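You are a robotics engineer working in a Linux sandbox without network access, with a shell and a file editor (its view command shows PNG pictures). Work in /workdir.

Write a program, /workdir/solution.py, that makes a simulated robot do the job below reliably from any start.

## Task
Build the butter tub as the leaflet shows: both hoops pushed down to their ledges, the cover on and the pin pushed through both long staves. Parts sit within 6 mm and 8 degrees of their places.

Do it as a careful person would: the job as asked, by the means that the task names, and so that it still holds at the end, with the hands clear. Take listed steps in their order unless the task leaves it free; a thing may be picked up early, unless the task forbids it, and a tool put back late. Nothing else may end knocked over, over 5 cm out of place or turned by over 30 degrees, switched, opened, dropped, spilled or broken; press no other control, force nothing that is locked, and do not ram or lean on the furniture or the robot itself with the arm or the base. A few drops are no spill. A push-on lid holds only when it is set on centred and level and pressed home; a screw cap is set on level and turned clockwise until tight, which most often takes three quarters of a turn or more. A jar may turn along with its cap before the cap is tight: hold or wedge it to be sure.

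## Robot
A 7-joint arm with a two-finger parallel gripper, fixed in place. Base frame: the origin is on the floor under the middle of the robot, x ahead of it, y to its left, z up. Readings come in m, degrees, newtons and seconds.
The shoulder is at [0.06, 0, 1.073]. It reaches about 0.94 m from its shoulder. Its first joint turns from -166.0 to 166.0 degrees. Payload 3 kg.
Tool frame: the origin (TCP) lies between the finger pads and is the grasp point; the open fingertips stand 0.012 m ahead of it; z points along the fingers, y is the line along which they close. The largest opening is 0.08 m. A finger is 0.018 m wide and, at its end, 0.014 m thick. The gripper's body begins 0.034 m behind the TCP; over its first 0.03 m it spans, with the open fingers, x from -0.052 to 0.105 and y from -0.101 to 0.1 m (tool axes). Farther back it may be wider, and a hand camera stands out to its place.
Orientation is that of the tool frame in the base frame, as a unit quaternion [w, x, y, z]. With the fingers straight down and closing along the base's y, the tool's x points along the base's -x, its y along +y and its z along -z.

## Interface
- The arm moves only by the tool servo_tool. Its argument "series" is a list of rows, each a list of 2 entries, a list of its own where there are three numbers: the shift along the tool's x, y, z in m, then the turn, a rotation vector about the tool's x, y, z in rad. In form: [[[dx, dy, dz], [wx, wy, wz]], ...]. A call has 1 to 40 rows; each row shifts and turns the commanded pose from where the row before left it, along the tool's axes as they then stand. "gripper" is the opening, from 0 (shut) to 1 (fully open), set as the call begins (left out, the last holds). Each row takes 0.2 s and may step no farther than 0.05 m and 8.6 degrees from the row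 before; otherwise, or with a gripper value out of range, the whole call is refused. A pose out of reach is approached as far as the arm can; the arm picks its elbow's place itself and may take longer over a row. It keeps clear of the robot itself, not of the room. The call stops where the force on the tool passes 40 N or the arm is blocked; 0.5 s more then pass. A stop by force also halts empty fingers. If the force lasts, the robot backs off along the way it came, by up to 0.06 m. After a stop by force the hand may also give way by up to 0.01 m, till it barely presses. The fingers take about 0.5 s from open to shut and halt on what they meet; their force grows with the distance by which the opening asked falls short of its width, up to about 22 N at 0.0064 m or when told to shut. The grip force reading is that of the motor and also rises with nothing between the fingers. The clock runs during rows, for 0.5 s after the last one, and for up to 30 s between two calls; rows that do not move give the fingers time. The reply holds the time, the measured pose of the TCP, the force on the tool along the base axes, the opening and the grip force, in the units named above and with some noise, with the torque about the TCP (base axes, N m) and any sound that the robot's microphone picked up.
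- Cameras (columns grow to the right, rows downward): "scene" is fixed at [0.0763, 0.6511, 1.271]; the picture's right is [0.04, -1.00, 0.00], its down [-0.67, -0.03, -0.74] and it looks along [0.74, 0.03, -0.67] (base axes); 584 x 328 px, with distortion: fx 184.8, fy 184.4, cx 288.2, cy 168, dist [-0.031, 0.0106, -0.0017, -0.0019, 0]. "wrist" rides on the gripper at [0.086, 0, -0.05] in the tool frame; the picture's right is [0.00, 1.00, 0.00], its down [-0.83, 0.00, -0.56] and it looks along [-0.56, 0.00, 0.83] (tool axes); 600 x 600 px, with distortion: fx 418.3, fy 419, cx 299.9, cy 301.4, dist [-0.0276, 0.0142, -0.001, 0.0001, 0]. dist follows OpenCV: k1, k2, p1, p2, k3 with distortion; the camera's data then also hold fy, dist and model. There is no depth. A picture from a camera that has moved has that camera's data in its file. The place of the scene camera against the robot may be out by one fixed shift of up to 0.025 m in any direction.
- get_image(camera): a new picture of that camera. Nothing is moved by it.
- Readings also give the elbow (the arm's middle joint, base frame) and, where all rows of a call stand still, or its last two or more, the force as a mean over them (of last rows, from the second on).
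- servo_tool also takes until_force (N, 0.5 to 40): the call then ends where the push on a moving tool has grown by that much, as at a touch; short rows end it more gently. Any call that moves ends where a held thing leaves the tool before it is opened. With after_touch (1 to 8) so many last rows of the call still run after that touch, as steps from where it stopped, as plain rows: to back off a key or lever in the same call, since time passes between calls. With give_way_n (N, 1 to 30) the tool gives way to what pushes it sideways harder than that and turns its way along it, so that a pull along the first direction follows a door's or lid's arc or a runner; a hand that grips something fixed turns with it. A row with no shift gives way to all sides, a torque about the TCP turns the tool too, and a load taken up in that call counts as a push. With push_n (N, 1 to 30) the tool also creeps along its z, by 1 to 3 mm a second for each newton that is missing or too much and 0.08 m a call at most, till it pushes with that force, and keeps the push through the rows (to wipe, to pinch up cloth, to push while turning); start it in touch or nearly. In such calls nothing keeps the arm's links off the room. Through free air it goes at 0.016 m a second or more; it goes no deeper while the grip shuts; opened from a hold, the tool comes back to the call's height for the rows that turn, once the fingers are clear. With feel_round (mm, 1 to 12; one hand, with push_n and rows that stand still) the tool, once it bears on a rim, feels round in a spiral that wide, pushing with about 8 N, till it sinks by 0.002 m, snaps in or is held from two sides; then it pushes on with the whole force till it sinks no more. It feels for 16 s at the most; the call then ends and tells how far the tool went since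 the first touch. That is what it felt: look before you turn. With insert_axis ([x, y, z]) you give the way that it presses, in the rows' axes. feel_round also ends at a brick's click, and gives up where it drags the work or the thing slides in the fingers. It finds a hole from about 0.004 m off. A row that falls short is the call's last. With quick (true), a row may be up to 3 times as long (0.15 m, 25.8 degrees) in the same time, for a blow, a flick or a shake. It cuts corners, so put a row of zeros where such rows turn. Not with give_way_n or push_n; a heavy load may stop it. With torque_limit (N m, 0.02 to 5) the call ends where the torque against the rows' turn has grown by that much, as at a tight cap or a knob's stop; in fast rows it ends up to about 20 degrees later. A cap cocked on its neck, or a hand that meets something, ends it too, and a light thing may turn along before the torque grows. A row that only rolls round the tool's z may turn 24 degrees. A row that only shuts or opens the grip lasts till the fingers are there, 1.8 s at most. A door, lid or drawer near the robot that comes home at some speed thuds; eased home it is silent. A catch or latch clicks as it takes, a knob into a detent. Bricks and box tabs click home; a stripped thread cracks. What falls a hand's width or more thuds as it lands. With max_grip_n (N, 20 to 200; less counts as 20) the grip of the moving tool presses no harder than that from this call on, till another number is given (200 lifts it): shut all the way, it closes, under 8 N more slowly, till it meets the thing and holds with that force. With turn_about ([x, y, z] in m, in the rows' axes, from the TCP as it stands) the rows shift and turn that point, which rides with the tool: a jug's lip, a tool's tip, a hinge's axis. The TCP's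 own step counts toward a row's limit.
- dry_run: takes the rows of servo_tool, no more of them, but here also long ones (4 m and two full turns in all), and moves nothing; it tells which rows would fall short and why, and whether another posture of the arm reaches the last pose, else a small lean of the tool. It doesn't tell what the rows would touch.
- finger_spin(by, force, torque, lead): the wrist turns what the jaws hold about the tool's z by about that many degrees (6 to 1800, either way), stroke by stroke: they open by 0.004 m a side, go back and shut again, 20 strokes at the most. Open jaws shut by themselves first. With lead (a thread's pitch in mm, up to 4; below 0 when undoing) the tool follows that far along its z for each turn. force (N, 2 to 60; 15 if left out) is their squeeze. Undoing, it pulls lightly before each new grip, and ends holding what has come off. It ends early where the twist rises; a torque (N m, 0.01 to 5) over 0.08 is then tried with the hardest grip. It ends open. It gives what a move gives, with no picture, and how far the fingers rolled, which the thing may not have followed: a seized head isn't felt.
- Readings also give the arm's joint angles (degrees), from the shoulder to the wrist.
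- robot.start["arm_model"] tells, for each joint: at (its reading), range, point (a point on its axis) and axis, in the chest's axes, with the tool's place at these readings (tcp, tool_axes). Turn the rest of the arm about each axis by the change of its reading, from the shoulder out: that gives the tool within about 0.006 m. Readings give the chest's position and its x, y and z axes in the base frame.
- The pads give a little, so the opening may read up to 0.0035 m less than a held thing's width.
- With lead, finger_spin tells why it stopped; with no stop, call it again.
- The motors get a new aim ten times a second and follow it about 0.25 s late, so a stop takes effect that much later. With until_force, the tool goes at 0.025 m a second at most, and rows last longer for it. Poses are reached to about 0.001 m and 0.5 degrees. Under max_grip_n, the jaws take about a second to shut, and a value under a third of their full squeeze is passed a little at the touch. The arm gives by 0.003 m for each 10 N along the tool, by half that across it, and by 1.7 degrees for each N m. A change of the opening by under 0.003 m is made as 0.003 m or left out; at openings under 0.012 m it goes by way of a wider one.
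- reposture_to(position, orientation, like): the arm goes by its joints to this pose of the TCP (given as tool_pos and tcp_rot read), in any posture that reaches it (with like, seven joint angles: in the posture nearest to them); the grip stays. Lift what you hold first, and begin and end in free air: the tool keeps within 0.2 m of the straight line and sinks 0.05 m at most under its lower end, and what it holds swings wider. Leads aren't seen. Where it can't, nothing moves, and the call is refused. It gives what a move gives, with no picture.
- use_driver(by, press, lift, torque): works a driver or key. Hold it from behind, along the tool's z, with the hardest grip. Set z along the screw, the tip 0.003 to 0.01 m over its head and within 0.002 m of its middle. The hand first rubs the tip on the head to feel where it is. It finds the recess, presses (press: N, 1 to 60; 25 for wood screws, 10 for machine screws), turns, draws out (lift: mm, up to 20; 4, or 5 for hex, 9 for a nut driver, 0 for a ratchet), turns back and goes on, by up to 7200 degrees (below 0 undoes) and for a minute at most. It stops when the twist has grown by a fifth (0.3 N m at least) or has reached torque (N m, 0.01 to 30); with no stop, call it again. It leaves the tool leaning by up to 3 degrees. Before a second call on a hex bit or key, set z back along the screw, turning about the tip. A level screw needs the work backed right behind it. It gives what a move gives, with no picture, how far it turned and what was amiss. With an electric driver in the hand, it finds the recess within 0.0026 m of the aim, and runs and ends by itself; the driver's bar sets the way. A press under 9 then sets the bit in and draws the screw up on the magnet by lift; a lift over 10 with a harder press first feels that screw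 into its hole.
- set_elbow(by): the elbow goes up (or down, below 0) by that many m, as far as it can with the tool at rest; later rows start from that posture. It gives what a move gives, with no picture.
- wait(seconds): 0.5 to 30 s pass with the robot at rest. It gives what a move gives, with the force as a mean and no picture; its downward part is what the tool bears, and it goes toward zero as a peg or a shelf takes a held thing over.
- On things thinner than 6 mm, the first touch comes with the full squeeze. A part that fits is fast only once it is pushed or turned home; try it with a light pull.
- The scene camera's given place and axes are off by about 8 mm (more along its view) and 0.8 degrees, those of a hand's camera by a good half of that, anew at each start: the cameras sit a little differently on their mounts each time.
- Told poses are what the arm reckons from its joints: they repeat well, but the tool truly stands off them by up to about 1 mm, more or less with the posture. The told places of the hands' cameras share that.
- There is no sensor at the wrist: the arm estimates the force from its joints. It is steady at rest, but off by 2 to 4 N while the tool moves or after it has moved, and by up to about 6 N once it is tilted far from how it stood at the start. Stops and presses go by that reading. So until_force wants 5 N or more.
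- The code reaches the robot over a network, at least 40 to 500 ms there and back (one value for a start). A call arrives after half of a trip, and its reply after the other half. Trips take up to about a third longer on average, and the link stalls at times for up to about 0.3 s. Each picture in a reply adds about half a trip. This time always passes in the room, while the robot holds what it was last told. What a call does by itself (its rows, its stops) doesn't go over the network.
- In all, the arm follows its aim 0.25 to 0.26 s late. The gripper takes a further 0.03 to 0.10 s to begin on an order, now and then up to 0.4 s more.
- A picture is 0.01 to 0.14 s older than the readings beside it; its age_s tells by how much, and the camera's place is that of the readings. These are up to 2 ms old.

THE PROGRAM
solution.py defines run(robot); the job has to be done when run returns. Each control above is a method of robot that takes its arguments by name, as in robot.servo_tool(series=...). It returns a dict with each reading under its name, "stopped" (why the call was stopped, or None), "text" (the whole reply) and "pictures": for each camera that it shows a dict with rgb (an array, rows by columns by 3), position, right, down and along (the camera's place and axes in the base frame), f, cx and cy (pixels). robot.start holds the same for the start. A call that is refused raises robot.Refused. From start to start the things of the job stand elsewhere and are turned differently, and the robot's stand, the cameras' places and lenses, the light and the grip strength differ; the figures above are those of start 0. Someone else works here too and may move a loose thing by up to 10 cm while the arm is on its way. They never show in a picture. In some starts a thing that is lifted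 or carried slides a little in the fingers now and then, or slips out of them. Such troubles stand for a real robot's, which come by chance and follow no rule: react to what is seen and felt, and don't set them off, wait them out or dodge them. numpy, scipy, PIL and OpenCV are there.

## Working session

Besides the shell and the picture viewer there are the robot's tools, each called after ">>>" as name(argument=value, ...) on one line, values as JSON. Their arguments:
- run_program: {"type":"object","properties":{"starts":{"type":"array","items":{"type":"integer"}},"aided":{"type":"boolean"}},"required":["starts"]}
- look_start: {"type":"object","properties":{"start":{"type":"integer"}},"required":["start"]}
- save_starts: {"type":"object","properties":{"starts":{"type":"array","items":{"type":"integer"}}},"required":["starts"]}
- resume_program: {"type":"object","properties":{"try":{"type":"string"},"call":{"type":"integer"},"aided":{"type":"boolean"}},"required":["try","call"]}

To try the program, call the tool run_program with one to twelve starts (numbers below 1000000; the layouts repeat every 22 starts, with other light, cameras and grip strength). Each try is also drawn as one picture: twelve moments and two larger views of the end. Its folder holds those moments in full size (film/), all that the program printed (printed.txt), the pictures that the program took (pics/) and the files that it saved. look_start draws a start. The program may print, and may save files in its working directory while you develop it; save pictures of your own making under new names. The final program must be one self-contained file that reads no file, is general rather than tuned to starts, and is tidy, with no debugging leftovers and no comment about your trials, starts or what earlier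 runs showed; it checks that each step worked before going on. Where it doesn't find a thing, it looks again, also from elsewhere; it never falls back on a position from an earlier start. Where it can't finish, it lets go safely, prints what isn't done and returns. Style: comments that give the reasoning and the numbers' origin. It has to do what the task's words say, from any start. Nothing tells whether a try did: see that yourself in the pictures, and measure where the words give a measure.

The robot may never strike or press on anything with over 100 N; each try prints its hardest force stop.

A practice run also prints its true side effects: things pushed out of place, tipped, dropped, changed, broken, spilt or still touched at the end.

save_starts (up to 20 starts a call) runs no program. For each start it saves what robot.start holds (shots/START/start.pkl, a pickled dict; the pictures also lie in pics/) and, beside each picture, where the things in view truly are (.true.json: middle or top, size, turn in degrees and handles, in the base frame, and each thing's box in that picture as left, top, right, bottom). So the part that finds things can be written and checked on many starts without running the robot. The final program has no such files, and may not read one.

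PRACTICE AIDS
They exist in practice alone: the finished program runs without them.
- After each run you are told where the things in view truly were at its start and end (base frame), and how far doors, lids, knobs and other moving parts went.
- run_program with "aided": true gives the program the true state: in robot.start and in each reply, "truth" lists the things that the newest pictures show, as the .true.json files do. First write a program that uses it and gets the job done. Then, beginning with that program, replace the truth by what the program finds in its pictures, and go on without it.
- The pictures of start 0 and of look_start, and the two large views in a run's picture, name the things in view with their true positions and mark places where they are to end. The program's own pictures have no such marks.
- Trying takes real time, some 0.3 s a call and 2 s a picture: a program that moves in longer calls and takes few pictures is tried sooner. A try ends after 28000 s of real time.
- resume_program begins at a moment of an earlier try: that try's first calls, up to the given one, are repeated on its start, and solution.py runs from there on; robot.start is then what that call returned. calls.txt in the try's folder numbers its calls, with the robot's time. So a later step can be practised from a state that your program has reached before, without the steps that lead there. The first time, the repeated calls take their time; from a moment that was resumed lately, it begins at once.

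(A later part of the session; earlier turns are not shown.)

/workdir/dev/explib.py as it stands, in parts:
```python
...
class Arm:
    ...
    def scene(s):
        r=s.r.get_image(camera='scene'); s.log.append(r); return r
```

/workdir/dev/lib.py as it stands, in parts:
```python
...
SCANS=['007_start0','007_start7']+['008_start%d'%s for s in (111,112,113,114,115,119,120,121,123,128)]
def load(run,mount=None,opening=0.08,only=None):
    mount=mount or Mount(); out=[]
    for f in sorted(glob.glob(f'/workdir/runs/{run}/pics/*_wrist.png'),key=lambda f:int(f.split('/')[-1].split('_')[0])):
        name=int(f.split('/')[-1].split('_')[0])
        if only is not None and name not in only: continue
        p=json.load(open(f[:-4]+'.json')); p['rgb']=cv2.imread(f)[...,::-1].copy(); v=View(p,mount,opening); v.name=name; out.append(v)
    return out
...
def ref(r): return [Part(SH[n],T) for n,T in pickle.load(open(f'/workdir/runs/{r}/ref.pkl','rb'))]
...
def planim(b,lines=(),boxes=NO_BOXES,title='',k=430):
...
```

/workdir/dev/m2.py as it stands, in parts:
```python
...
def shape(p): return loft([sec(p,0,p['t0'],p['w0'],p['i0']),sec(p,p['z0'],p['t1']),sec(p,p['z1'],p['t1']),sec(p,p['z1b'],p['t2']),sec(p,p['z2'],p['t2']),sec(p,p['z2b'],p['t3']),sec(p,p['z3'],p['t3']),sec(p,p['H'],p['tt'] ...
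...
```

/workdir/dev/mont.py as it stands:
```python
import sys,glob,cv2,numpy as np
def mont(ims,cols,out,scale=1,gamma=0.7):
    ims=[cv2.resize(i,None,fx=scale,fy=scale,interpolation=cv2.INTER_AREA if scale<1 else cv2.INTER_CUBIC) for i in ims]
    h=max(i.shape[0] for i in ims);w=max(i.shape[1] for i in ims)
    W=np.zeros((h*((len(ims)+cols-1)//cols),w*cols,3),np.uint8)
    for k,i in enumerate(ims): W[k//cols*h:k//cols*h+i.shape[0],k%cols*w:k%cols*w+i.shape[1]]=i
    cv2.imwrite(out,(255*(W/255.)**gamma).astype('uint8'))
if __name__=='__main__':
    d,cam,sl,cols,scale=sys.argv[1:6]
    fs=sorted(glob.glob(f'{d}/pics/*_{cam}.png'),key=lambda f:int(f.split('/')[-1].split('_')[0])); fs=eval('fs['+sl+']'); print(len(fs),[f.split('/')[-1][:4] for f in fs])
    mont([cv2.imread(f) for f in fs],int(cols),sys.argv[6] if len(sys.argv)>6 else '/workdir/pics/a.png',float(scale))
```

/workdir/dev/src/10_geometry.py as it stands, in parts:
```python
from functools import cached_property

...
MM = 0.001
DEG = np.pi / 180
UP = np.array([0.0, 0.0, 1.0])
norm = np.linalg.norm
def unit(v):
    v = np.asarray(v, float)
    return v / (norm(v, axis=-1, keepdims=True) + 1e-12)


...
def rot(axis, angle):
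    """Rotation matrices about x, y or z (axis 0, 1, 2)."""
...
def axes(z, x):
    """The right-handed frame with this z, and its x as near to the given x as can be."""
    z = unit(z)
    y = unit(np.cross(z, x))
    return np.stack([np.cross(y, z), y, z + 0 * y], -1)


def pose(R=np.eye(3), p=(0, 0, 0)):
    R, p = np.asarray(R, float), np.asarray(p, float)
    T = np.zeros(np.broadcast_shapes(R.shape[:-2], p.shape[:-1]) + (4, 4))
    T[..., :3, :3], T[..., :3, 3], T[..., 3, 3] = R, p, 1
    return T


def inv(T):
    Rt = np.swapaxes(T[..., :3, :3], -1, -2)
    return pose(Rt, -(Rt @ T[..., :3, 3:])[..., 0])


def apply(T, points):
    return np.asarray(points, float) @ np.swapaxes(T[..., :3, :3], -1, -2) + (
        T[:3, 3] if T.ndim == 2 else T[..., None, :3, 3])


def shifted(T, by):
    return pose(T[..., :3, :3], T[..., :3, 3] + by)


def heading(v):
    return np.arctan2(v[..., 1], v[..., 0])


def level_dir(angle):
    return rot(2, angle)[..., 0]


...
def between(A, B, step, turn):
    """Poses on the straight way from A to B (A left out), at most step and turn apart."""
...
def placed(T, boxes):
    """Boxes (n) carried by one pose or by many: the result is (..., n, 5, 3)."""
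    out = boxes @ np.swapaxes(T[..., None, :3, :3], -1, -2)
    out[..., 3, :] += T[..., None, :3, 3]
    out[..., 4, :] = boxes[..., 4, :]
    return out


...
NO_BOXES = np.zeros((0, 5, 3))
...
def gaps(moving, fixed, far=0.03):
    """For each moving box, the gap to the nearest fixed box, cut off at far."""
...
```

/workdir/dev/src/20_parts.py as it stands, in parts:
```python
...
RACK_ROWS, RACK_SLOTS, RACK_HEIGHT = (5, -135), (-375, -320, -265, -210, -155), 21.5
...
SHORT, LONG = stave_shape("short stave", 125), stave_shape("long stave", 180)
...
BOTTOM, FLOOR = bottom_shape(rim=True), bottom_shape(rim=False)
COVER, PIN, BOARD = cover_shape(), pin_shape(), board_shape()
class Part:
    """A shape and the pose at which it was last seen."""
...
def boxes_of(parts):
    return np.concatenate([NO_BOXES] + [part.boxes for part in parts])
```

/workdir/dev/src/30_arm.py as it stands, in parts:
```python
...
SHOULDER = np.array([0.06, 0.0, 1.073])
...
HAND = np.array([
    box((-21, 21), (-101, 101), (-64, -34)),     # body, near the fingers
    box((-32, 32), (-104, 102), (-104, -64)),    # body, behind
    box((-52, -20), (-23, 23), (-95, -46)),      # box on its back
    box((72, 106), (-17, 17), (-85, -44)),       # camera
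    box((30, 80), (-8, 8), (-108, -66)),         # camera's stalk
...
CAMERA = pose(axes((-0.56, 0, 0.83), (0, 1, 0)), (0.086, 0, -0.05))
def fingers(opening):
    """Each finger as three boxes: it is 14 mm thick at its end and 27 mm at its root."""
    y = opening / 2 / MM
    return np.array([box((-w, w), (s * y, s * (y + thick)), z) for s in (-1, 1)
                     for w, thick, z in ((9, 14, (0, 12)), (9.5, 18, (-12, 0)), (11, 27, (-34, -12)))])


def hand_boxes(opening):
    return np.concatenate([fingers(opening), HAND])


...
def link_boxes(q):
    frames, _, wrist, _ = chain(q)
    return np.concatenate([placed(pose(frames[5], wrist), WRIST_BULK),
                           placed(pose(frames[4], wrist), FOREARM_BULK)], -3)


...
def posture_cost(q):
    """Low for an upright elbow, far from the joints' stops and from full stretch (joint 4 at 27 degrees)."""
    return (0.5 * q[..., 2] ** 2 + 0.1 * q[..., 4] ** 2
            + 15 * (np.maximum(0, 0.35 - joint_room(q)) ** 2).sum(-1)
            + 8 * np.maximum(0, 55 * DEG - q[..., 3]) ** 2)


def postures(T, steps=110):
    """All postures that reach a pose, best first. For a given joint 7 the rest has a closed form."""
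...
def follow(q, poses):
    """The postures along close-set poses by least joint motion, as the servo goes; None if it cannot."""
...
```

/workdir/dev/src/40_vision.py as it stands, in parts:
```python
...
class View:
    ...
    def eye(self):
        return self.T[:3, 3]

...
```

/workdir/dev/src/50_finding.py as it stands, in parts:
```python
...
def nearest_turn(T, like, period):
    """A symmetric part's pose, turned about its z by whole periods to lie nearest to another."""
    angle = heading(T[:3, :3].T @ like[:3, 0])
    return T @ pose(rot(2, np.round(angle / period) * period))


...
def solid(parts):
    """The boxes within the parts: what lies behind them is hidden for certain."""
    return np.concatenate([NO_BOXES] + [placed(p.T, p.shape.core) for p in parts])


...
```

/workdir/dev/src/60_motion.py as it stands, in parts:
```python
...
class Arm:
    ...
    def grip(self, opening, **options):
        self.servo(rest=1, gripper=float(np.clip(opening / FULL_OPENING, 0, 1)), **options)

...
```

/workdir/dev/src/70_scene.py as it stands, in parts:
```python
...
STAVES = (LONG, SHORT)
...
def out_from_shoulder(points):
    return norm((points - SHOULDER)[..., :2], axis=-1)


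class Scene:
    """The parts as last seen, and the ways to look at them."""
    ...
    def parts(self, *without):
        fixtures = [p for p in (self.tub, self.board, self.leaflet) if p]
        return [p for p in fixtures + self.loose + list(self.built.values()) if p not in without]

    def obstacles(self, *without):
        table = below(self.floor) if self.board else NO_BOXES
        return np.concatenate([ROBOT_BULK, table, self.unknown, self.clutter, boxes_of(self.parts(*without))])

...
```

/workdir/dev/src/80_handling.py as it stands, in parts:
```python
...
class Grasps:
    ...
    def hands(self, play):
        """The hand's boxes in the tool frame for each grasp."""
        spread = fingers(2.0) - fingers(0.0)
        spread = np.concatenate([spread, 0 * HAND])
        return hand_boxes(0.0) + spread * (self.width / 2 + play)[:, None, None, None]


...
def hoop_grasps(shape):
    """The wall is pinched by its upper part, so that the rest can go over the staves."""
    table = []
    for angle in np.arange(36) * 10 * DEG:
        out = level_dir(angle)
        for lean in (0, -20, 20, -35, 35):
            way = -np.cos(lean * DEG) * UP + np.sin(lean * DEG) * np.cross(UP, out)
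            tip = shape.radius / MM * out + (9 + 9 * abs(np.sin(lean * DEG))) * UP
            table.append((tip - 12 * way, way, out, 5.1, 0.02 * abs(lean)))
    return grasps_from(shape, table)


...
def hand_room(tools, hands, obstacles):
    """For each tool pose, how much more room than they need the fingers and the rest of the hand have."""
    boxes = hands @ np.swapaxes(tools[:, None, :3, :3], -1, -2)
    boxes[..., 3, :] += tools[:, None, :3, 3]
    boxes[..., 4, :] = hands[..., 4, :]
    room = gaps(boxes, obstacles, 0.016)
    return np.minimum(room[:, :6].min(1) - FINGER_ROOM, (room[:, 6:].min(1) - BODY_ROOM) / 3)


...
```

View /workdir/pics/a.png

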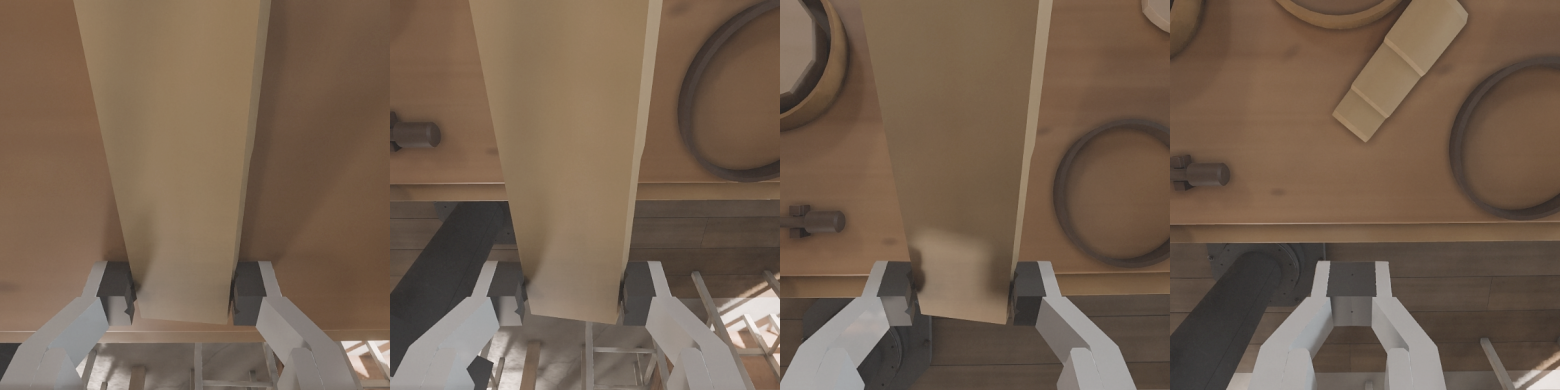

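```bash
cd /workdir/dev; cat > src/80_grasps.py <<'EOF'
# ------------------------------------------------------------------ grasps, and plans to move a part

PLAY = 4.5 * MM         # room between each finger and the part as the hand comes in
RELEASE = 2.5 * MM      # the same as it lets go
FINGER_ROOM, BODY_ROOM = 1.2 * MM, 4 * MM
STAND_OFF = 0.055
GROOVE_FLOOR, GROOVE_RADIUS = 5 * MM, 56 * MM


class Grasps:
    """Ways to hold a shape: tool poses in its frame, widths between the fingers, and what speaks against each.

    Grasps of one family differ only in depth. A shallow one is made with the fingertips on the table.
    """

    def __init__(self, T, width, cost, family, shallow):
        self.T, self.width, self.cost, self.family, self.shallow = T, width, cost, family, shallow

    def __len__(self):
        return len(self.T)

    def __getitem__(self, which):
        return Grasps(*(column[which] for column in vars(self).values()))

    def hands(self, play):
        """The hand's boxes in the tool frame for each grasp."""
        spread = np.concatenate([fingers(2.0) - fingers(0.0), 0 * HAND])
        return hand_boxes(0.0) + spread * (opening_for(self.width, play) / 2)[:, None, None, None]


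def opening_for(width, play):
    # The jaws reach openings under 12 mm only by way of a wider one.
    return np.maximum(width + 2 * play, 12.5 * MM)


def grasps_from(shape, table):
    """Grasps from rows of (TCP in mm, way in, closing line, width in mm, cost, family, shallow).

    The camera may be on either side; it should see the part's length, so that a slip can be measured.
    """
    tcp, way, closing, width, cost, family, shallow = (np.array(column * 2) for column in zip(*table))
    side = np.repeat([1, -1], len(table))
    T = pose(axes(way, side[:, None] * np.cross(closing, way)), tcp * MM)
    if hasattr(shape, "height"):
        spine = apply(inv(T @ CAMERA), np.linspace(0, shape.height, 16)[:, None] * UP)
        u = np.clip(spine[..., :2] / np.maximum(spine[..., 2:], 1e-3), -0.68, 0.68)
        cost = cost + 1.5 * np.exp(-norm(np.ptp(u, axis=1), axis=1) / 0.2)
    grasps = Grasps(T, width * MM, cost, 2 * family + (side > 0), shallow)
    return grasps[gaps(placed(T, HAND), shape.boxes, 0.004).min(1) > 2.5 * MM]


def edge_grasps(shape, roll):
    """The pads close on the stave's outer corners, their line turned by roll about its length.

    They have to reach past those corners, since the bevels squeeze out of the grip.
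    """
    top = shape.height / MM
    spots = [(22, 10.9, 42.1), (40, 10.9, 42.1), (67, 8, 40.2), (76, 8, 40.2), (85, 8, 40.2)]
    spots += [(z, 5.2, 38.4) for z in np.arange(108, top - 8, 14)]
    table = []
    for family, ((z, x, width), angle, side) in enumerate(product(spots, (0, 20, 35, 44, 52, 60, 70, 80, 90, 102, 115), (1, -1))):
        sin, cos = np.sin(angle * DEG), np.cos(angle * DEG)
        way = rot(2, roll) @ (side * sin, 0, -cos)
        deepest = 12 * sin + 9 * abs(cos)
        for bite in [b for b in (1, 2, 3, 4.5, 6.5, 9) if b < deepest - 1 and angle > 30] + [deepest]:
            # Rolled by 18 degrees, the pad that bites less lies flat on its bevel.
            least = bite - 20 * abs(np.sin(roll)) + (side > 0) * max(0, abs(roll) / DEG - 9) * 0.55
            if least > 0.3:
                tcp = np.array([x, 0, z]) - (deepest - bite) / max(sin, 0.1) * way
                cost = 0.3 + 0.7 * np.exp(-least / 2.5) + 0.02 * min(abs(roll) / DEG, 10) + 0.005 * abs(z - 0.5 * top)
                table.append((tcp, way, rot(2, roll)[:, 1], width * np.cos(roll), cost, family, bite < 7))
    return table


def face_grasps(shape):
    """The outer pad has to cover the crown of the stave's arc, so it may be 7.5 mm off the middle at most."""
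    top = shape.height / MM
    spots = [(top - 9, 8), (top - 3, 8), (top + 1, 8), (top - 16, 8), (76, 11), (32, 14)] + [(125, 8)] * (top > 150)
    table = []
    for (z, width), angle, y in product(spots, (0, 6, 12, 20, 35, 50, 65, 78, 90, 110), (-7.5, -4, 0, 4, 7.5)):
        for side in (1, -1) if angle else (1,):
            way = np.array([0, side * np.sin(angle * DEG), -np.cos(angle * DEG)])
            cost = 0.004 * y * y + 0.004 * angle + 0.004 * abs(z - top + 9) + 0.15 * (z > top - 5)
            table.append(((width / 2, y, z), way, (1, 0, 0), width, cost, 1000 + len(table), False))
    return table


def hoop_grasps(shape):
    """The wall is pinched by its upper part, so that the rest can go over the staves."""
    table = []
    for family, lean in enumerate(np.array([0, -15, 15, -30, 30, -45, 45]) * DEG):
        way = rot(0, lean) @ -UP
        tip = np.array([shape.radius / MM, 0, 9 + 9 * abs(np.sin(lean))])
        table.append((tip - 12 * way, way, (1, 0, 0), 5.1, 0.02 * abs(lean) / DEG, family, False))
    return table


def cover_grasps():
    table = []
    for x, lean in product((0, -12, 12, -24, 24), np.array([0, -15, 15, -30, 30, -45, 45]) * DEG):
        way = rot(1, lean) @ -UP
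        tip = np.array([x, 0, 19.5 + 9 * abs(np.sin(lean))])
        table.append((tip - 12 * way, way, (0, 1, 0), 14.8, 0.01 * abs(x) + 0.015 * abs(lean) / DEG, len(table), False))
    return table


def pin_grasps():
    """By the head, to push it home; by the shaft, only to lay it elsewhere."""
    table = []
    for family, ((z, width), angle) in enumerate(product(((160, 19.8), (125, 10), (90, 10), (55, 10)), (50, 70, 90, 110, 130))):
        sin, cos = np.sin(angle * DEG), np.cos(angle * DEG)
        way = np.array([sin, 0, -cos])
        for bite in (3, 5, 8, 11):
            tcp = z * UP - (12 * sin + 9 * abs(cos) - bite) / sin * way
            table.append((tcp, way, (0, 1, 0), width, 0.9 * np.exp(-bite / 3) + 0.008 * abs(angle - 90), family, bite < 7))
    return table


@lru_cache(maxsize=None)
def grasps_of(shape, roll_degrees=0):
    if shape in STAVES:
        rolled = [(*row[:5], row[5] + 500, row[6]) for row in edge_grasps(shape, roll_degrees * DEG) if roll_degrees]
        return grasps_from(shape, edge_grasps(shape, 0.0) + rolled + face_grasps(shape))
    return grasps_from(shape, cover_grasps() if shape is COVER else pin_grasps() if shape is PIN else hoop_grasps(shape))


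def grasps_for(part):
    """A lying stave also gets grasps whose closing line is level, so that both fingers can reach the table."""
    x, y, z = part.T[2, :3]
    if part.shape not in STAVES or abs(z) > 0.9 or abs(y) > 0.5 * abs(x):
        return grasps_of(part.shape)
    return grasps_of(part.shape, int(round(np.clip(np.arctan(y / x) / DEG, -20, 20))))


def alike(shape, T):
    """The poses in which the part looks the same."""
    if shape in STAVES:
        return [T]
    if shape is PIN:        # its x points down, or nearly
        T = pose(axes(T[:3, 2], (1e-3, 0, -1)), T[:3, 3])
        return [T @ pose(rot(2, angle * DEG)) for angle in (0, -25, 25, -50, 50)]
    count = 2 if shape is COVER else 24
    return [T @ pose(rot(2, 2 * np.pi * k / count)) for k in range(count)]


def hand_room(tools, hands, obstacles):
    """For each tool pose, how much more room than they need the fingers and the rest of the hand have."""
    boxes = hands @ np.swapaxes(tools[:, None, :3, :3], -1, -2)
    boxes[..., 3, :] += tools[:, None, :3, 3]
    boxes[..., 4, :] = hands[..., 4, :]
    room = gaps(boxes, obstacles, 0.016)
    return np.minimum(room[:, :6].min(1) - FINGER_ROOM, (room[:, 6:].min(1) - BODY_ROOM) / 3)


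class Hold:
    """The hand on a part at one pose: the way by which it comes or goes empty, and the way that it goes laden."""

    def __init__(self, T, grasps, k, way, laden, cost):
        self.T, self.index, self.way, self.laden, self.cost = T, k, way, laden, cost
        self.grasp, self.width, self.shallow = grasps.T[k], grasps.width[k], grasps.shallow[k]
        self.place = self.q_empty = self.q_laden = None

    def check(self, obstacles):
        """Find a posture from which the arm can go both ways, and add its cost."""
        tool = self.T @ self.grasp
        for q in postures(tool)[::7][:4]:
            ways = []
            for offsets in ([self.way], self.laden):
                stops = [tool] + [shifted(tool, offset) for offset in offsets]
                ways.append(follow(q, np.concatenate([between(a, b, 0.025, 1) for a, b in zip(stops, stops[1:])])))
            if all(way is not None for way in ways) and gaps(link_boxes(np.concatenate([[q]] + ways)), obstacles).min() > 0.012:
                self.q_empty, self.q_laden = ways[0][-1], ways[1][-1]
                self.cost += posture_cost(q)
                return
        self.cost = np.inf


def holds(T, grasps, play, laden, obstacles):
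    """The grasps of a part at T that leave the hand room, also on its way; laden lists offsets, the nearest first."""
    tools, hands = T @ grasps.T, grasps.hands(play)
    # The flange, 0.207 m behind the TCP, gets no farther than 0.8 m from the shoulder.
    live = np.flatnonzero((tools[:, 2, 2] < 0.1) & (norm(apply(tools, [(0, 0, -0.207)])[:, 0] - SHOULDER, axis=1) < 0.8))
    room = np.full(len(tools), -1.0)
    room[live] = hand_room(tools[live], hands[live], obstacles)
    live = np.flatnonzero(room > 0)
    live = live[np.lexsort((grasps.cost[live], grasps.family[live]))]
    live = live[np.unique(grasps.family[live], return_index=True)[1]]
    for start, end in zip([np.zeros(3)] + laden, laden):
        for share in (0.4, 1):
            live = live[hand_room(shifted(tools[live], start + share * (end - start)), hands[live], obstacles) > 0]
    found = []
    back = -tools[:, :3, 2]
    rising = unit(UP - tools[:, 2:3, 1] * tools[:, :3, 1])
    for way in (back, unit(back + rising), rising):
        along = room[live]
        for distance in (0.008, 0.02, 0.035, STAND_OFF):
            along = np.minimum(along, hand_room(shifted(tools[live], distance * way[live]), hands[live], obstacles))
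        found += [Hold(T, grasps, k, STAND_OFF * way[k], laden, 0.5 * np.exp(-r / (1.5 * MM)))
                  for k, r in zip(live, along) if r > 0]
        live = live[along <= 0]
    return found


def way_out(part, others):
    """A straight way by which the part comes free of the others, as near to straight up as can be, or None."""
    fixed = solid(others)
    ways = [UP] + [rot(2, a * DEG) @ rot(1, e * DEG) @ UP for e in (20, 45, 70) for a in range(0, 360, 45)]
    if abs(part.T[2, 2]) > 0.9:
        ways.insert(0, part.T[:3, 2] * np.sign(part.T[2, 2]))
    least = min(gaps(placed(part.T, part.shape.core), fixed).min(), 0) - 0.5 * MM
    for way in ways:
        steps = np.arange(3, 61, 3)[:, None] * MM * way
        if gaps(placed(shifted(part.T, steps), part.shape.core), fixed).min() > least:
            return 0.06 * way
    return None


class Place:
    """Where a part may go, in the frame of the tub or the board, and the offsets by which it comes, the last first."""

    def __init__(self, frame, local, entry, cost=0.0, name=None):
        self.frame, self.local, self.offsets, self.cost, self.name = frame, local, entry, cost, name

    @property
    def T(self):
        return self.frame.T @ self.local

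    @property
    def entry(self):
        return [self.frame.T[:3, :3] @ offset for offset in self.offsets]


def drops(shape, grasps, places, obstacles):
    """The holds in which the hand can bring a part to one of the places and let go."""
    found = []
    for place in places:
        for T in alike(shape, place.T):
            for hold in holds(T, grasps, RELEASE, place.entry, obstacles):
                hold.place = place
                hold.cost += place.cost
                found.append(hold)
    return found


def cheapest(sides, obstacles):
    """One hold from each list, all with the same grasp, of least cost; postures are sought only for hopeful ones."""
    def hope(hold):
        return hold.cost + 0.1 * (hold.q_empty is None)

    groups = {}
    for k, side in enumerate(sides):
        for hold in sorted(side, key=hope):
            groups.setdefault(hold.index, [[] for _ in sides])[k].append(hold)
    groups = [group for group in groups.values() if all(group)]
    for _ in range(500 * bool(groups)):
        group = min(groups, key=lambda g: sum(hope(side[0]) for side in g))
        if any(side[0].cost == np.inf for side in group):
            break
        fresh = [side for side in group if side[0].q_empty is None]
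        if not fresh:
            return [side[0] for side in group]
        fresh[0][0].check(obstacles)
        fresh[0].sort(key=hope)
    done = [[min(side, key=lambda h: np.inf if h.q_empty is None else h.cost) for side in group] for group in groups]
    done = [pair for pair in done if all(hold.q_empty is not None for hold in pair)]
    return min(done, key=total_cost, default=None)


def total_cost(plan):
    return sum(hold.cost for hold in plan) if plan else np.inf


def picks(part, others, obstacles):
    """The holds in which the hand can take the part and lift it free, and the grasps that they index."""
    lift = way_out(part, others)
    grasps = grasps_for(part)
    found = [] if lift is None else [hold for T in alike(part.shape, part.T)
                                     for hold in holds(T, grasps, PLAY, [lift], obstacles)]
    used, indices = np.unique([hold.index for hold in found], return_inverse=True)
    grasps = grasps[used.astype(int)]
    grasps.family = np.arange(len(grasps))
    for hold, index in zip(found, indices):
        hold.index = index
        hold.cost += grasps.cost[index]
    return found, grasps
EOF
git -C /workdir status 2>/dev/null | head -1; mv src/80_handling.py /tmp/
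sed -i 's/^from functools import cached_property/from functools import cached_property, lru_cache\nfrom itertools import product/' src/10_geometry.py
cat > t.py <<'EOF'
from lib import *
def grooves(scene,ks): 
    return [Place(scene.tub, pose(rot(2,k*36*DEG))@pose(p=(GROOVE_RADIUS,0,GROOVE_FLOOR)),[0.029*UP,0.029*UP+0.02*level_dir(k*36*DEG)],name=k) for k in ks]
def slots(scene,part):
    out=[]
    for x in RACK_SLOTS:
        for y in RACK_ROWS:
            for a in (0,np.pi):
                pl=Place(scene.board,pose(rot(2,a),(x*MM,y*MM,0))@pose(p=(-7*MM,0,0)),[0.035*UP],1.0,name=(x,y,round(a)))
                if gaps(placed(pl.T,LONG.boxes),boxes_of(scene.parts(part,scene.board))).min()>0.006: out.append(pl)
    return out
class A: pass
for r in SCANS:
    off,tubT,bT,k=pickle.load(open(f'/workdir/runs/{r}/cal.pkl','rb'))
    a=A(); a.T=np.eye(4); scene=Scene(a); scene.unknown=NO_BOXES; scene.tub=Part(BOTTOM,nearest_turn(tubT,bT,36*DEG)); scene.board=Part(BOARD,bT); scene.loose=ref(r)
    print(r,len(scene.loose))
    for part in scene.loose:
        t=time.time(); obs=scene.obstacles(part)
        P,G=picks(part,scene.parts(part),obs); t1=time.time()
        D=drops(part.shape,G,grooves(scene,(0,5) if part.shape is LONG else (1,2,3,4))+slots(scene,part),obs); t2=time.time()
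        plan=cheapest([P,D],obs); t3=time.time()
        T=inv(bT)@part.T
        print('  ',part.shape.name[0],(apply(T,part.shape.middle)*1e3).round(),'up',T[2,:3].round(2),'r %.2f'%out_from_shoulder(part.middle),'lift' if way_out(part,scene.parts(part)) is not None else 'BLOCKED',len(P),len(D),'%.1f %.1f %.1f'%(t1-t,t2-t1,t3-t2),
              plan and ('%.2f %.2f'%(plan[0].cost,plan[1].cost),plan[1].place.name,(plan[0].grasp[:3,3]*1e3).round().tolist(),round(np.degrees(np.arccos(-plan[0].grasp[2,2]))),round(plan[0].width*1e3)))
EOF
python3 t.py
```

```text
007_start0 10
   l [-391.   90.    4.] up [-0.99 -0.1  -0.07] r 0.68 lift 6 20 0.1 0.0 0.0 ('1.68 0.11', 5, [-3.0, -1.0, 71.0], 70, 40)
   s [-442. -148.    1.] up [-0.92 -0.39 -0.07] r 0.48 lift 0 0 0.1 0.0 0.0 None
   s [-287.   41.   25.] up [-0.95  0.06  0.31] r 0.60 lift 24 375 0.1 0.1 0.0 ('0.83 0.22', 4, [5.0, 0.0, 108.0], 52, 38)
   s [-253.  -94.   23.] up [-0.96  0.08  0.28] r 0.47 lift 119 1056 0.1 0.2 0.1 ('0.75 0.24', 4, [-1.0, 0.0, 111.0], 60, 38)
   s [   6. -164.   16.] up [ 0.81 -0.59  0.  ] r 0.44 lift 0 0 0.1 0.0 0.0 None
   l [-534.   39.   -3.] up [1.   0.03 0.  ] r 0.69 lift 170 784 0.1 0.1 0.0 ('0.72 0.08', 0, [18.0, 0.0, 91.0], 60, 40)
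   s [ -64. -102.    7.] up [-1.    0.06 -0.04] r 0.47 BLOCKED 0 0 0.1 0.0 0.0 None
   s [-326.   54.   62.] up [0. 0. 1.] r 0.62 lift 704 10707 0.1 1.0 0.0 ('0.08 0.03', 1, [4.0, 0.0, 116.0], 0, 8)
   s [ -62. -133.   23.] up [0.96 0.03 0.28] r 0.45 lift 138 697 0.2 0.1 0.0 ('0.68 0.04', 1, [5.0, 0.0, 108.0], 35, 38)
   s [-110.  -23.   63.] up [ 0. -0.  1.] r 0.54 lift 726 11945 0.1 1.3 0.0 ('0.08 0.03', 1, [4.0, 0.0, 116.0], 0, 8)
007_start7 10
   l [-437.   25.    3.] up [-0.99  0.06 -0.11] r 0.81 lift 19 147 0.1 0.0 0.0 None
   s [-200.  -30.   28.] up [ 0.93 -0.1   0.36] r 0.66 lift 148 634 0.1 0.1 0.1 ('0.93 0.06', 1, [13.0, -1.0, 75.0], 35, 40)
   s [-417.  -80.    6.] up [-0.99 -0.08 -0.07] r 0.71 BLOCKED 0 0 0.1 0.0 0.0 None
   s [-107.   -9.    7.] up [-1.    0.05 -0.07] r 0.66 lift 16 57 0.2 0.0 0.1 ('1.45 0.55', 4, [-8.0, 0.0, 113.0], 70, 38)
   s [-265. -135.   62.] up [-0.  0.  1.] r 0.59 lift 682 8811 0.1 0.8 0.0 ('0.08 0.03', 1, [4.0, 0.0, 116.0], 0, 8)
   l [-370.   -9.   36.] up [0.93 0.21 0.31] r 0.75 lift 98 384 0.1 0.1 0.0 ('0.45 0.14', 0, [11.0, 0.0, 110.0], 70, 38)
   s [-239.  144.   -3.] up [ 1.    0.04 -0.  ] r 0.84 lift 0 0 0.0 0.0 0.0 None
   s [-259.   78.    6.] up [-1.    0.07 -0.07] r 0.78 lift 2 0 0.0 0.0 0.0 None
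   s [-375. -135.   63.] up [0. 0. 1.] r 0.65 lift 618 8000 0.1 0.7 0.0 ('0.08 0.03', 1, [4.0, 0.0, 116.0], 0, 8)
   s [-339.  -85.   20.] up [0.81 0.58 0.09] r 0.67 lift 0 0 0.0 0.0 0.0 None
008_start111 10
   l [-452.    3.   -5.] up [-1.    0.05 -0.05] r 0.75 lift 0 0 0.1 0.0 0.0 None
   s [-156.  -64.    6.] up [-1.    0.05 -0.07] r 0.51 lift 0 0 0.1 0.0 0.0 None
   s [-416. -100.   23.] up [ 0.91 -0.37  0.17] r 0.66 lift 20 161 0.1 0.0 0.0 ('0.99 0.06', 1, [16.0, 0.0, 124.0], 35, 38)
   s [-243.   83.    7.] up [-1.   -0.06 -0.07] r 0.69 lift 0 0 0.1 0.0 0.0 None
   s [-268.  -96.   45.] up [0.75 0.   0.66] r 0.55 lift 65 339 0.1 0.1 0.0 ('0.49 0.08', 1, [14.0, 0.0, 88.0], 60, 40)
   l [-331.   99.    6.] up [-0.99  0.15 -0.04] r 0.75 lift 19 28 0.1 0.0 0.0 ('1.64 0.11', 0, [-5.0, 2.0, 112.0], 70, 38)
   s [-322.  -89.   54.] up [ 0.58 -0.    0.81] r 0.60 lift 38 688 0.1 0.1 0.0 ('0.59 0.09', 4, [4.0, 8.0, 116.0], 20, 8)
   s [-328. -145.   65.] up [0.16 0.18 0.97] r 0.56 lift 581 9992 0.1 0.9 0.0 ('0.09 0.04', 1, [4.0, 0.0, 116.0], 0, 8)
   s [-483. -147.    2.] up [ 1.   -0.03 -0.08] r 0.69 lift 87 179 0.1 0.1 0.1 ('1.04 0.10', 1, [14.0, 0.0, 76.0], 90, 40)
   s [-182.   75.   63.] up [-0.  0.  1.] r 0.65 lift 727 11527 0.1 1.2 0.0 ('0.10 0.04', 1, [4.0, 0.0, 116.0], 0, 8)
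008_start112 10
   l [-375.    5.   90.] up [ 0. -0.  1.] r 0.68 lift 617 11449 0.1 0.6 0.0 ('0.06 0.04', 0, [4.0, 0.0, 171.0], 0, 8)
   s [-202.   75.    6.] up [-0.99  0.1  -0.07] r 0.66 lift 0 0 0.1 0.0 0.0 None
   s [-440. -136.    2.] up [-0.9   0.43 -0.07] r 0.61 lift 2 0 0.0 0.0 0.0 None
   s [-170.  -95.   26.] up [ 0.94 -0.02  0.34] r 0.49 lift 98 1057 0.1 0.2 0.0 ('0.50 0.06', 1, [14.0, 0.0, 88.0], 60, 40)
   s [-408.    2.   63.] up [-0.  0.  1.] r 0.69 lift 20 243 0.1 0.1 0.0 ('1.18 0.12', 2, [-5.0, 0.0, 122.0], 35, 38)
   l [-402.  -55.    5.] up [-0.99 -0.09 -0.07] r 0.64 lift 12 177 0.2 0.0 0.0 ('0.94 0.19', 5, [-5.0, 0.0, 168.0], 70, 38)
   s [-362.  102.    6.] up [-0.99 -0.07 -0.13] r 0.75 lift 2 0 0.1 0.0 0.0 None
   s [-281.  -57.   63.] up [0. 0. 1.] r 0.57 lift 305 4916 0.1 0.5 0.0 ('0.23 0.08', 3, [4.0, 0.0, 116.0], 20, 8)
   s [-404.   59.   63.] up [ 0. -0.  1.] r 0.74 lift 128 1311 0.1 0.1 0.0 ('0.43 0.11', 3, [4.0, 0.0, 116.0], 65, 8)
   s [-163.  -47.   24.] up [0.94 0.34 0.07] r 0.54 lift 18 96 0.1 0.0 0.0 ('0.80 0.07', 1, [11.0, 0.0, 111.0], 60, 38)
008_start113 10
   l [-497. -174.   -2.] up [-0.97  0.23 -0.07] r 0.56 lift 82 355 0.1 0.1 0.0 ('1.03 0.20', 5, [-2.0, 2.0, 108.0], 90, 37)
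   s [ 128. -126.    6.] up [-0.99 -0.07 -0.07] r 0.56 lift 80 141 0.1 0.1 0.0 ('1.53 0.26', 4, [-3.0, -1.0, 71.0], 70, 40)
   s [-144.   89.    6.] up [-0.99 -0.08 -0.07] r 0.70 lift 1 0 0.0 0.0 0.0 None
   s [-208.   93.   62.] up [0. 0. 1.] r 0.70 lift 654 7816 0.1 0.7 0.0 ('0.08 0.03', 1, [4.0, 0.0, 116.0], 0, 8)
   s [-300.  -90.   25.] up [ 0.95 -0.14  0.28] r 0.54 lift 5 27 0.1 0.0 0.0 ('1.90 0.05', 1, [15.0, -1.0, 122.0], 35, 38)
   l [-377. -131.   26.] up [-1.   -0.04 -0.02] r 0.53 lift 181 1447 0.1 0.1 0.0 ('0.62 0.15', 5, [5.0, 0.0, 136.0], 80, 38)
   s [-240.  -95.   24.] up [-0.95  0.02  0.3 ] r 0.52 lift 97 920 0.1 0.1 0.0 ('0.64 0.24', 4, [-0.0, 0.0, 92.0], 52, 40)
   s [-112.  -10.   63.] up [-0. -0.  1.] r 0.60 lift 686 8999 0.1 0.9 0.0 ('0.08 0.03', 1, [4.0, 0.0, 116.0], 0, 8)
   s [-346.  102.    6.] up [-0.99  0.07 -0.1 ] r 0.74 lift 44 7 0.0 0.0 0.0 None
   s [-446.    2.   -1.] up [-0.94  0.32 -0.07] r 0.68 lift 0 0 0.1 0.0 0.0 None
008_start114 10
   l [-190.   62.   21.] up [ 0.96 -0.27  0.12] r 0.63 lift 83 59 0.2 0.1 0.0 ('0.76 0.12', 0, [15.0, 0.0, 86.0], 80, 40)
   s [-519.  -90.    0.] up [ 0.99 -0.16 -0.  ] r 0.63 lift 7 22 0.1 0.0 0.0 ('1.62 1.08', (-375, -135, 3), [11.0, -1.0, 108.0], 90, 38)
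   s [-252.  132.    5.] up [ 0.99 -0.   -0.12] r 0.71 lift 40 27 0.0 0.0 0.0 ('0.61 1.08', (-375, -135, 3), [12.0, 0.0, 77.0], 80, 40)
   s [-146.  -59.    6.] up [-0.99 -0.08 -0.07] r 0.50 lift 0 0 0.1 0.0 0.0 None
   s [-450. -139.   -1.] up [-0.96 -0.27 -0.07] r 0.55 BLOCKED 0 0 0.1 0.0 0.0 None
   l [-540.  -35.   -3.] up [1.   0.03 0.01] r 0.69 lift 14 144 0.1 0.0 0.0 ('1.25 0.09', 0, [17.0, 0.0, 173.0], 52, 38)
   s [-372.  125.    3.] up [ 0.92 -0.39  0.01] r 0.74 lift 0 0 0.0 0.0 0.0 None
   s [-383.   53.   21.] up [-0.96  0.18  0.21] r 0.68 lift 76 670 0.1 0.1 0.0 ('0.66 0.08', 2, [-0.0, 0.0, 116.0], 35, 38)
   s [-261.  -30.   28.] up [ 0.93 -0.01  0.38] r 0.55 lift 86 884 0.1 0.1 0.0 ('0.44 0.05', 1, [14.0, 0.0, 82.0], 44, 40)
   s [-326.  -75.   63.] up [0. 0. 1.] r 0.54 lift 695 12143 0.1 1.2 0.0 ('0.08 0.03', 1, [4.0, 0.0, 116.0], 0, 8)
008_start115 10
   l [-523.   19.   -5.] up [-1.   -0.05 -0.05] r 0.83 lift 25 0 0.1 0.0 0.0 None
   s [ -43. -120.    6.] up [-1.    0.07 -0.07] r 0.54 lift 10 17 0.1 0.0 0.0 ('1.64 0.50', 4, [-2.0, 1.0, 85.0], 90, 40)
   s [-119.  101.    6.] up [-0.99 -0.08 -0.07] r 0.76 lift 31 0 0.1 0.0 0.0 None
   s [ 116. -126.    6.] up [-1.    0.06 -0.07] r 0.56 lift 75 54 0.1 0.1 0.0 ('1.58 0.36', 4, [-8.0, 1.0, 115.0], 60, 38)
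   s [-437.  -89.    6.] up [ 0.99 -0.07 -0.12] r 0.69 lift 98 263 0.0 0.1 0.0 ('0.70 1.16', (-265, 5, 0), [18.0, 0.0, 78.0], 44, 40)
   l [-213.  -19.   29.] up [1.   0.01 0.  ] r 0.66 lift 43 254 0.2 0.0 0.0 ('1.08 0.13', 0, [17.0, 0.0, 168.0], 70, 38)
   s [-276.  -78.   63.] up [ 0. -0.  1.] r 0.62 lift 669 10482 0.1 0.9 0.0 ('0.08 0.03', 1, [4.0, 0.0, 116.0], 0, 8)
   s [-120. -100.   22.] up [0.74 0.66 0.09] r 0.56 lift 0 0 0.1 0.0 0.0 None
   s [-387.   14.   29.] up [ 1. -0.  0.] r 0.75 lift 43 25 0.1 0.0 0.0 ('0.83 1.14', (-320, -135, 3), [15.0, 0.0, 77.0], 80, 40)
   s [-322.  102.    6.] up [-1.    0.06 -0.08] r 0.81 lift 20 0 0.0 0.0 0.0 None
008_start119 10
   l [-175. -113.   37.] up [-0.93 -0.03  0.36] r 0.40 lift 54 612 0.1 0.1 0.2 ('1.32 0.13', 5, [5.0, 0.0, 164.0], 60, 38)
   s [-212.  -72.   63.] up [-0.  0.  1.] r 0.45 lift 436 5873 0.1 0.4 0.0 ('0.08 0.04', 1, [4.0, 0.0, 116.0], 0, 8)
   s [-298.   53.   23.] up [ 0.93 -0.31  0.19] r 0.60 lift 4 0 0.1 0.0 0.0 None
   s [-410.  -45.    6.] up [-0.99 -0.07 -0.07] r 0.56 lift 0 0 0.1 0.0 0.0 None
   s [-265. -135.   63.] up [ 0. -0.  1.] r 0.41 lift 524 7139 0.1 0.7 0.0 ('0.09 0.04', 1, [4.0, 0.0, 116.0], 0, 8)
   l [-331.   79.   90.] up [-0.  0.  1.] r 0.63 lift 729 9009 0.1 0.8 0.0 ('0.06 0.04', 0, [4.0, 0.0, 171.0], 0, 8)
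   s [-155. -122.   29.] up [ 1. -0.  0.] r 0.39 lift 15 0 0.1 0.0 0.0 None
   s [-115.   17.   63.] up [ 0. -0.  1.] r 0.53 lift 657 7665 0.2 1.0 0.0 ('0.08 0.04', 1, [4.0, 0.0, 116.0], 0, 8)
   s [-419.   58.    6.] up [-0.99 -0.08 -0.07] r 0.65 lift 0 0 0.1 0.0 0.0 None
   s [-308.  -67.   63.] up [-0.  0.  1.] r 0.49 lift 539 6499 0.1 0.6 0.0 ('0.08 0.04', 1, [4.0, 0.0, 116.0], 0, 8)
008_start120 10
   l [-445.   25.   13.] up [ 1.   -0.04 -0.08] r 0.75 lift 105 503 0.2 0.1 0.0 ('0.50 0.11', 0, [11.0, 0.0, 111.0], 60, 38)
   s [-483.  -81.   -4.] up [-0.99 -0.07 -0.07] r 0.68 lift 17 137 0.1 0.0 0.0 ('1.39 0.22', 4, [-5.0, -1.0, 80.0], 44, 40)
   s [-195.  -60.    6.] up [-1.   -0.06 -0.07] r 0.57 lift 0 0 0.1 0.0 0.0 None
   s [-339. -116.   29.] up [1.   0.01 0.  ] r 0.57 lift 8 0 0.1 0.0 0.0 None
   s [-36. -78.  30.] up [0.91 0.07 0.4 ] r 0.53 lift 181 1000 0.1 0.2 0.0 ('0.50 0.05', 1, [16.0, 0.0, 78.0], 35, 40)
   l [-405.   90.    4.] up [-1.    0.07 -0.05] r 0.78 BLOCKED 0 0 0.1 0.0 0.0 None
   s [-158. -156.   29.] up [ 1.   -0.02  0.  ] r 0.47 lift 170 662 0.1 0.2 0.1 ('0.69 1.15', (-210, 5, 0), [18.0, 0.0, 78.0], 44, 40)
   s [-382. -106.   50.] up [0.66 0.   0.75] r 0.60 lift 55 376 0.1 0.1 0.0 ('0.80 0.05', 1, [10.0, 0.0, 116.0], 35, 38)
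   s [-379. -158.   63.] up [0.13 0.49 0.86] r 0.56 lift 606 8263 0.1 0.8 0.0 ('0.20 0.09', 2, [4.0, 0.0, 116.0], 6, 8)
   s [-278.   88.    6.] up [-0.99  0.09 -0.07] r 0.73 lift 25 0 0.1 0.0 0.0 None
008_start121 10
   l [-341.   24.   32.] up [ 0.98 -0.03  0.19] r 0.65 lift 136 335 0.2 0.1 0.0 ('0.59 0.13', 0, [15.0, -0.0, 77.0], 80, 40)
   s [-259.   -0.   29.] up [ 1.    0.01 -0.  ] r 0.60 lift 177 710 0.1 0.2 0.0 ('0.73 0.05', 1, [16.0, 0.0, 74.0], 52, 40)
   s [-111. -107.   63.] up [ 0. -0.  1.] r 0.45 lift 726 12513 0.1 1.4 0.0 ('0.08 0.04', 1, [4.0, 0.0, 116.0], 0, 8)
   s [-136.  -53.    7.] up [-0.99  0.08 -0.07] r 0.51 lift 2 0 0.1 0.0 0.0 None
   s [-159.   88.    7.] up [-0.99 -0.09 -0.07] r 0.65 lift 26 18 0.0 0.0 0.0 ('1.94 0.36', 4, [-3.0, -1.0, 71.0], 70, 40)
   l [-533.   -7.   -3.] up [1.   0.02 0.  ] r 0.73 lift 167 763 0.1 0.1 0.0 ('0.67 0.15', 0, [15.0, 0.0, 85.0], 90, 40)
   s [-436.  127.    5.] up [ 0.99  0.01 -0.13] r 0.79 lift 20 0 0.0 0.0 0.0 None
   s [-284.  128.    3.] up [ 0.95 -0.31 -0.01] r 0.72 lift 14 0 0.0 0.0 0.0 None
   s [-407.  -23.   26.] up [ 0.86 -0.02  0.51] r 0.64 lift 162 989 0.1 0.2 0.0 ('0.52 0.06', 1, [14.0, 0.0, 81.0], 52, 40)
   s [-379.  -75.    7.] up [ 1. -0.  0.] r 0.59 lift 7 89 0.1 0.0 0.0 ('1.03 0.06', 1, [17.0, 0.0, 117.0], 52, 38)
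008_start123 10
   l [-336. -126.   29.] up [ 1.   -0.01  0.  ] r 0.41 lift 132 1579 0.1 0.1 0.1 ('0.83 0.12', 0, [5.0, 0.0, 150.0], 90, 38)
   s [-196.  -88.   63.] up [-0. -0.  1.] r 0.42 lift 735 12389 0.1 1.4 0.0 ('0.09 0.03', 1, [4.0, 0.0, 116.0], 0, 8)
   s [-324.   74.   10.] up [-0.99 -0.11  0.06] r 0.60 lift 0 0 0.1 0.0 0.0 None
   s [-72. -27.  34.] up [ 0.88 -0.17  0.44] r 0.49 lift 151 912 0.2 0.2 0.0 ('0.50 0.04', 1, [13.0, 0.0, 75.0], 35, 40)
   s [-239.   40.   25.] up [-0.95 -0.06  0.32] r 0.55 lift 116 536 0.1 0.2 0.0 ('0.61 0.26', 4, [-0.0, 0.0, 92.0], 52, 40)
   l [-205.  117.    7.] up [1.   0.01 0.  ] r 0.62 lift 67 258 0.1 0.1 0.0 ('0.89 0.09', 0, [14.0, 0.0, 169.0], 60, 38)
   s [  34. -111.    7.] up [-1.    0.06 -0.07] r 0.45 lift 42 164 0.1 0.1 0.0 ('1.29 0.23', 4, [-5.0, 1.0, 89.0], 44, 40)
   s [-440. -132.   53.] up [ 0. -0.  1.] r 0.46 lift 750 11082 0.1 1.3 0.0 ('0.08 0.03', 1, [4.0, 0.0, 116.0], 0, 8)
   s [-438.  -54.    5.] up [-0.97 -0.08 -0.23] r 0.52 lift 35 43 0.1 0.1 0.0 ('0.92 0.41', 4, [-4.0, 0.0, 85.0], 52, 40)
   s [-429.   57.    7.] up [1.   0.02 0.  ] r 0.62 lift 112 505 0.1 0.1 0.0 ('0.58 0.04', 1, [14.0, 0.0, 91.0], 44, 40)
008_start128 10
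   l [-477.  -68.    6.] up [ 0.99  0.11 -0.08] r 0.76 lift 131 1272 0.2 0.1 0.0 ('0.91 0.17', 0, [11.0, 1.0, 136.0], 90, 38)
   s [-216.   60.   18.] up [1.   0.07 0.07] r 0.75 lift 0 0 0.1 0.0 0.0 None
   s [-337.   96.    7.] up [1. 0. 0.] r 0.83 lift 0 0 0.0 0.0 0.0 None
   s [-212.  101.    7.] up [-0.99 -0.09 -0.07] r 0.79 BLOCKED 0 0 0.0 0.0 0.0 None
   s [-443. -128.    2.] up [-0.92 -0.39 -0.05] r 0.69 lift 0 0 0.0 0.0 0.0 None
   l [-487.   41.    3.] up [ 1.   -0.03 -0.06] r 0.85 lift 0 0 0.0 0.0 0.0 None
   s [-506.  -36.   -3.] up [1.   0.01 0.  ] r 0.80 BLOCKED 0 0 0.0 0.0 0.0 None
   s [-316.   10.   29.] up [1. 0. 0.] r 0.74 lift 73 419 0.1 0.1 0.1 ('0.73 1.15', (-155, 5, 0), [11.0, 0.0, 113.0], 52, 38)
   s [-335.  -69.    7.] up [ 1. -0.  0.] r 0.68 lift 0 0 0.0 0.0 0.0 None
   s [-162.  -66.    7.] up [-1.    0.07 -0.07] r 0.61 lift 0 0 0.1 0.0 0.0 None
```

```bash
cd /workdir/dev; cat > t2.py <<'EOF'
from lib import *
class A: pass
def mk(r):
    off,tubT,bT,k=pickle.load(open(f'/workdir/runs/{r}/cal.pkl','rb'))
    a=A(); a.T=np.eye(4); scene=Scene(a); scene.unknown=NO_BOXES; scene.tub=Part(BOTTOM,nearest_turn(tubT,bT,36*DEG)); scene.board=Part(BOARD,bT); scene.loose=ref(r); return scene
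if __name__=='__main__':
  ims=[]
  for r in SCANS:
    scene=mk(r); bT=scene.board.T
    while True:
        for part in scene.loose:
            obs=scene.obstacles(part); P,G=picks(part,scene.parts(part),obs)
            if cheapest([P],obs): scene.loose.remove(part); break
        else: break
    for part in scene.loose:
        T=inv(bT)@part.T; obs=scene.obstacles(part); P,G=picks(part,scene.parts(part),obs)
        print(r,part.shape.name[0],(apply(T,part.shape.middle)*1e3).round(),'up',T[2,:3].round(2),'yaw %.0f'%(heading(T[:3,2])/DEG),'r %.2f'%out_from_shoulder(part.middle),'lift' if way_out(part,scene.parts(part)) is not None else 'BLOCKED',len(P))
    ims.append(planim(scene.board,boxes=boxes_of(scene.parts()),title=r,k=370)[60:])
  mont(ims,3,'/workdir/pics/a.png',1,1)
EOF
python3 t2.py
```

```text
007_start0 s [-442. -148.    1.] up [-0.92 -0.39 -0.07] yaw 91 r 0.48 lift 0
007_start0 s [   6. -164.   16.] up [ 0.81 -0.59  0.  ] yaw -105 r 0.44 lift 0
007_start7 s [-417.  -80.    6.] up [-0.99 -0.08 -0.07] yaw -163 r 0.71 BLOCKED 0
007_start7 s [-239.  144.   -3.] up [ 1.    0.04 -0.  ] yaw 174 r 0.84 lift 0
007_start7 s [-339.  -85.   20.] up [0.81 0.58 0.09] yaw -178 r 0.67 lift 0
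008_start111 l [-452.    3.   -5.] up [-1.    0.05 -0.05] yaw -90 r 0.75 lift 0
008_start111 s [-156.  -64.    6.] up [-1.    0.05 -0.07] yaw -169 r 0.51 lift 0
008_start112 s [-202.   75.    6.] up [-0.99  0.1  -0.07] yaw -3 r 0.66 lift 0
008_start113 s [-446.    2.   -1.] up [-0.94  0.32 -0.07] yaw -92 r 0.68 lift 0
008_start114 s [-146.  -59.    6.] up [-0.99 -0.08 -0.07] yaw -157 r 0.50 lift 0
008_start114 s [-450. -139.   -1.] up [-0.96 -0.27 -0.07] yaw 85 r 0.55 lift 0
008_start114 s [-372.  125.    3.] up [ 0.92 -0.39  0.01] yaw -180 r 0.74 lift 0
008_start115 s [-120. -100.   22.] up [0.74 0.66 0.09] yaw -91 r 0.56 lift 0
008_start120 s [-195.  -60.    6.] up [-1.   -0.06 -0.07] yaw -9 r 0.57 lift 0
008_start128 s [-216.   60.   18.] up [1.   0.07 0.07] yaw -179 r 0.75 lift 0
008_start128 s [-212.  101.    7.] up [-0.99 -0.09 -0.07] yaw -97 r 0.79 BLOCKED 0
008_start128 s [-443. -128.    2.] up [-0.92 -0.39 -0.05] yaw 83 r 0.69 lift 0
008_start128 l [-487.   41.    3.] up [ 1.   -0.03 -0.06] yaw -148 r 0.85 lift 0
008_start128 s [-335.  -69.    7.] up [ 1. -0.  0.] yaw -175 r 0.68 lift 0
008_start128 s [-162.  -66.    7.] up [-1.    0.07 -0.07] yaw -12 r 0.61 lift 0
```

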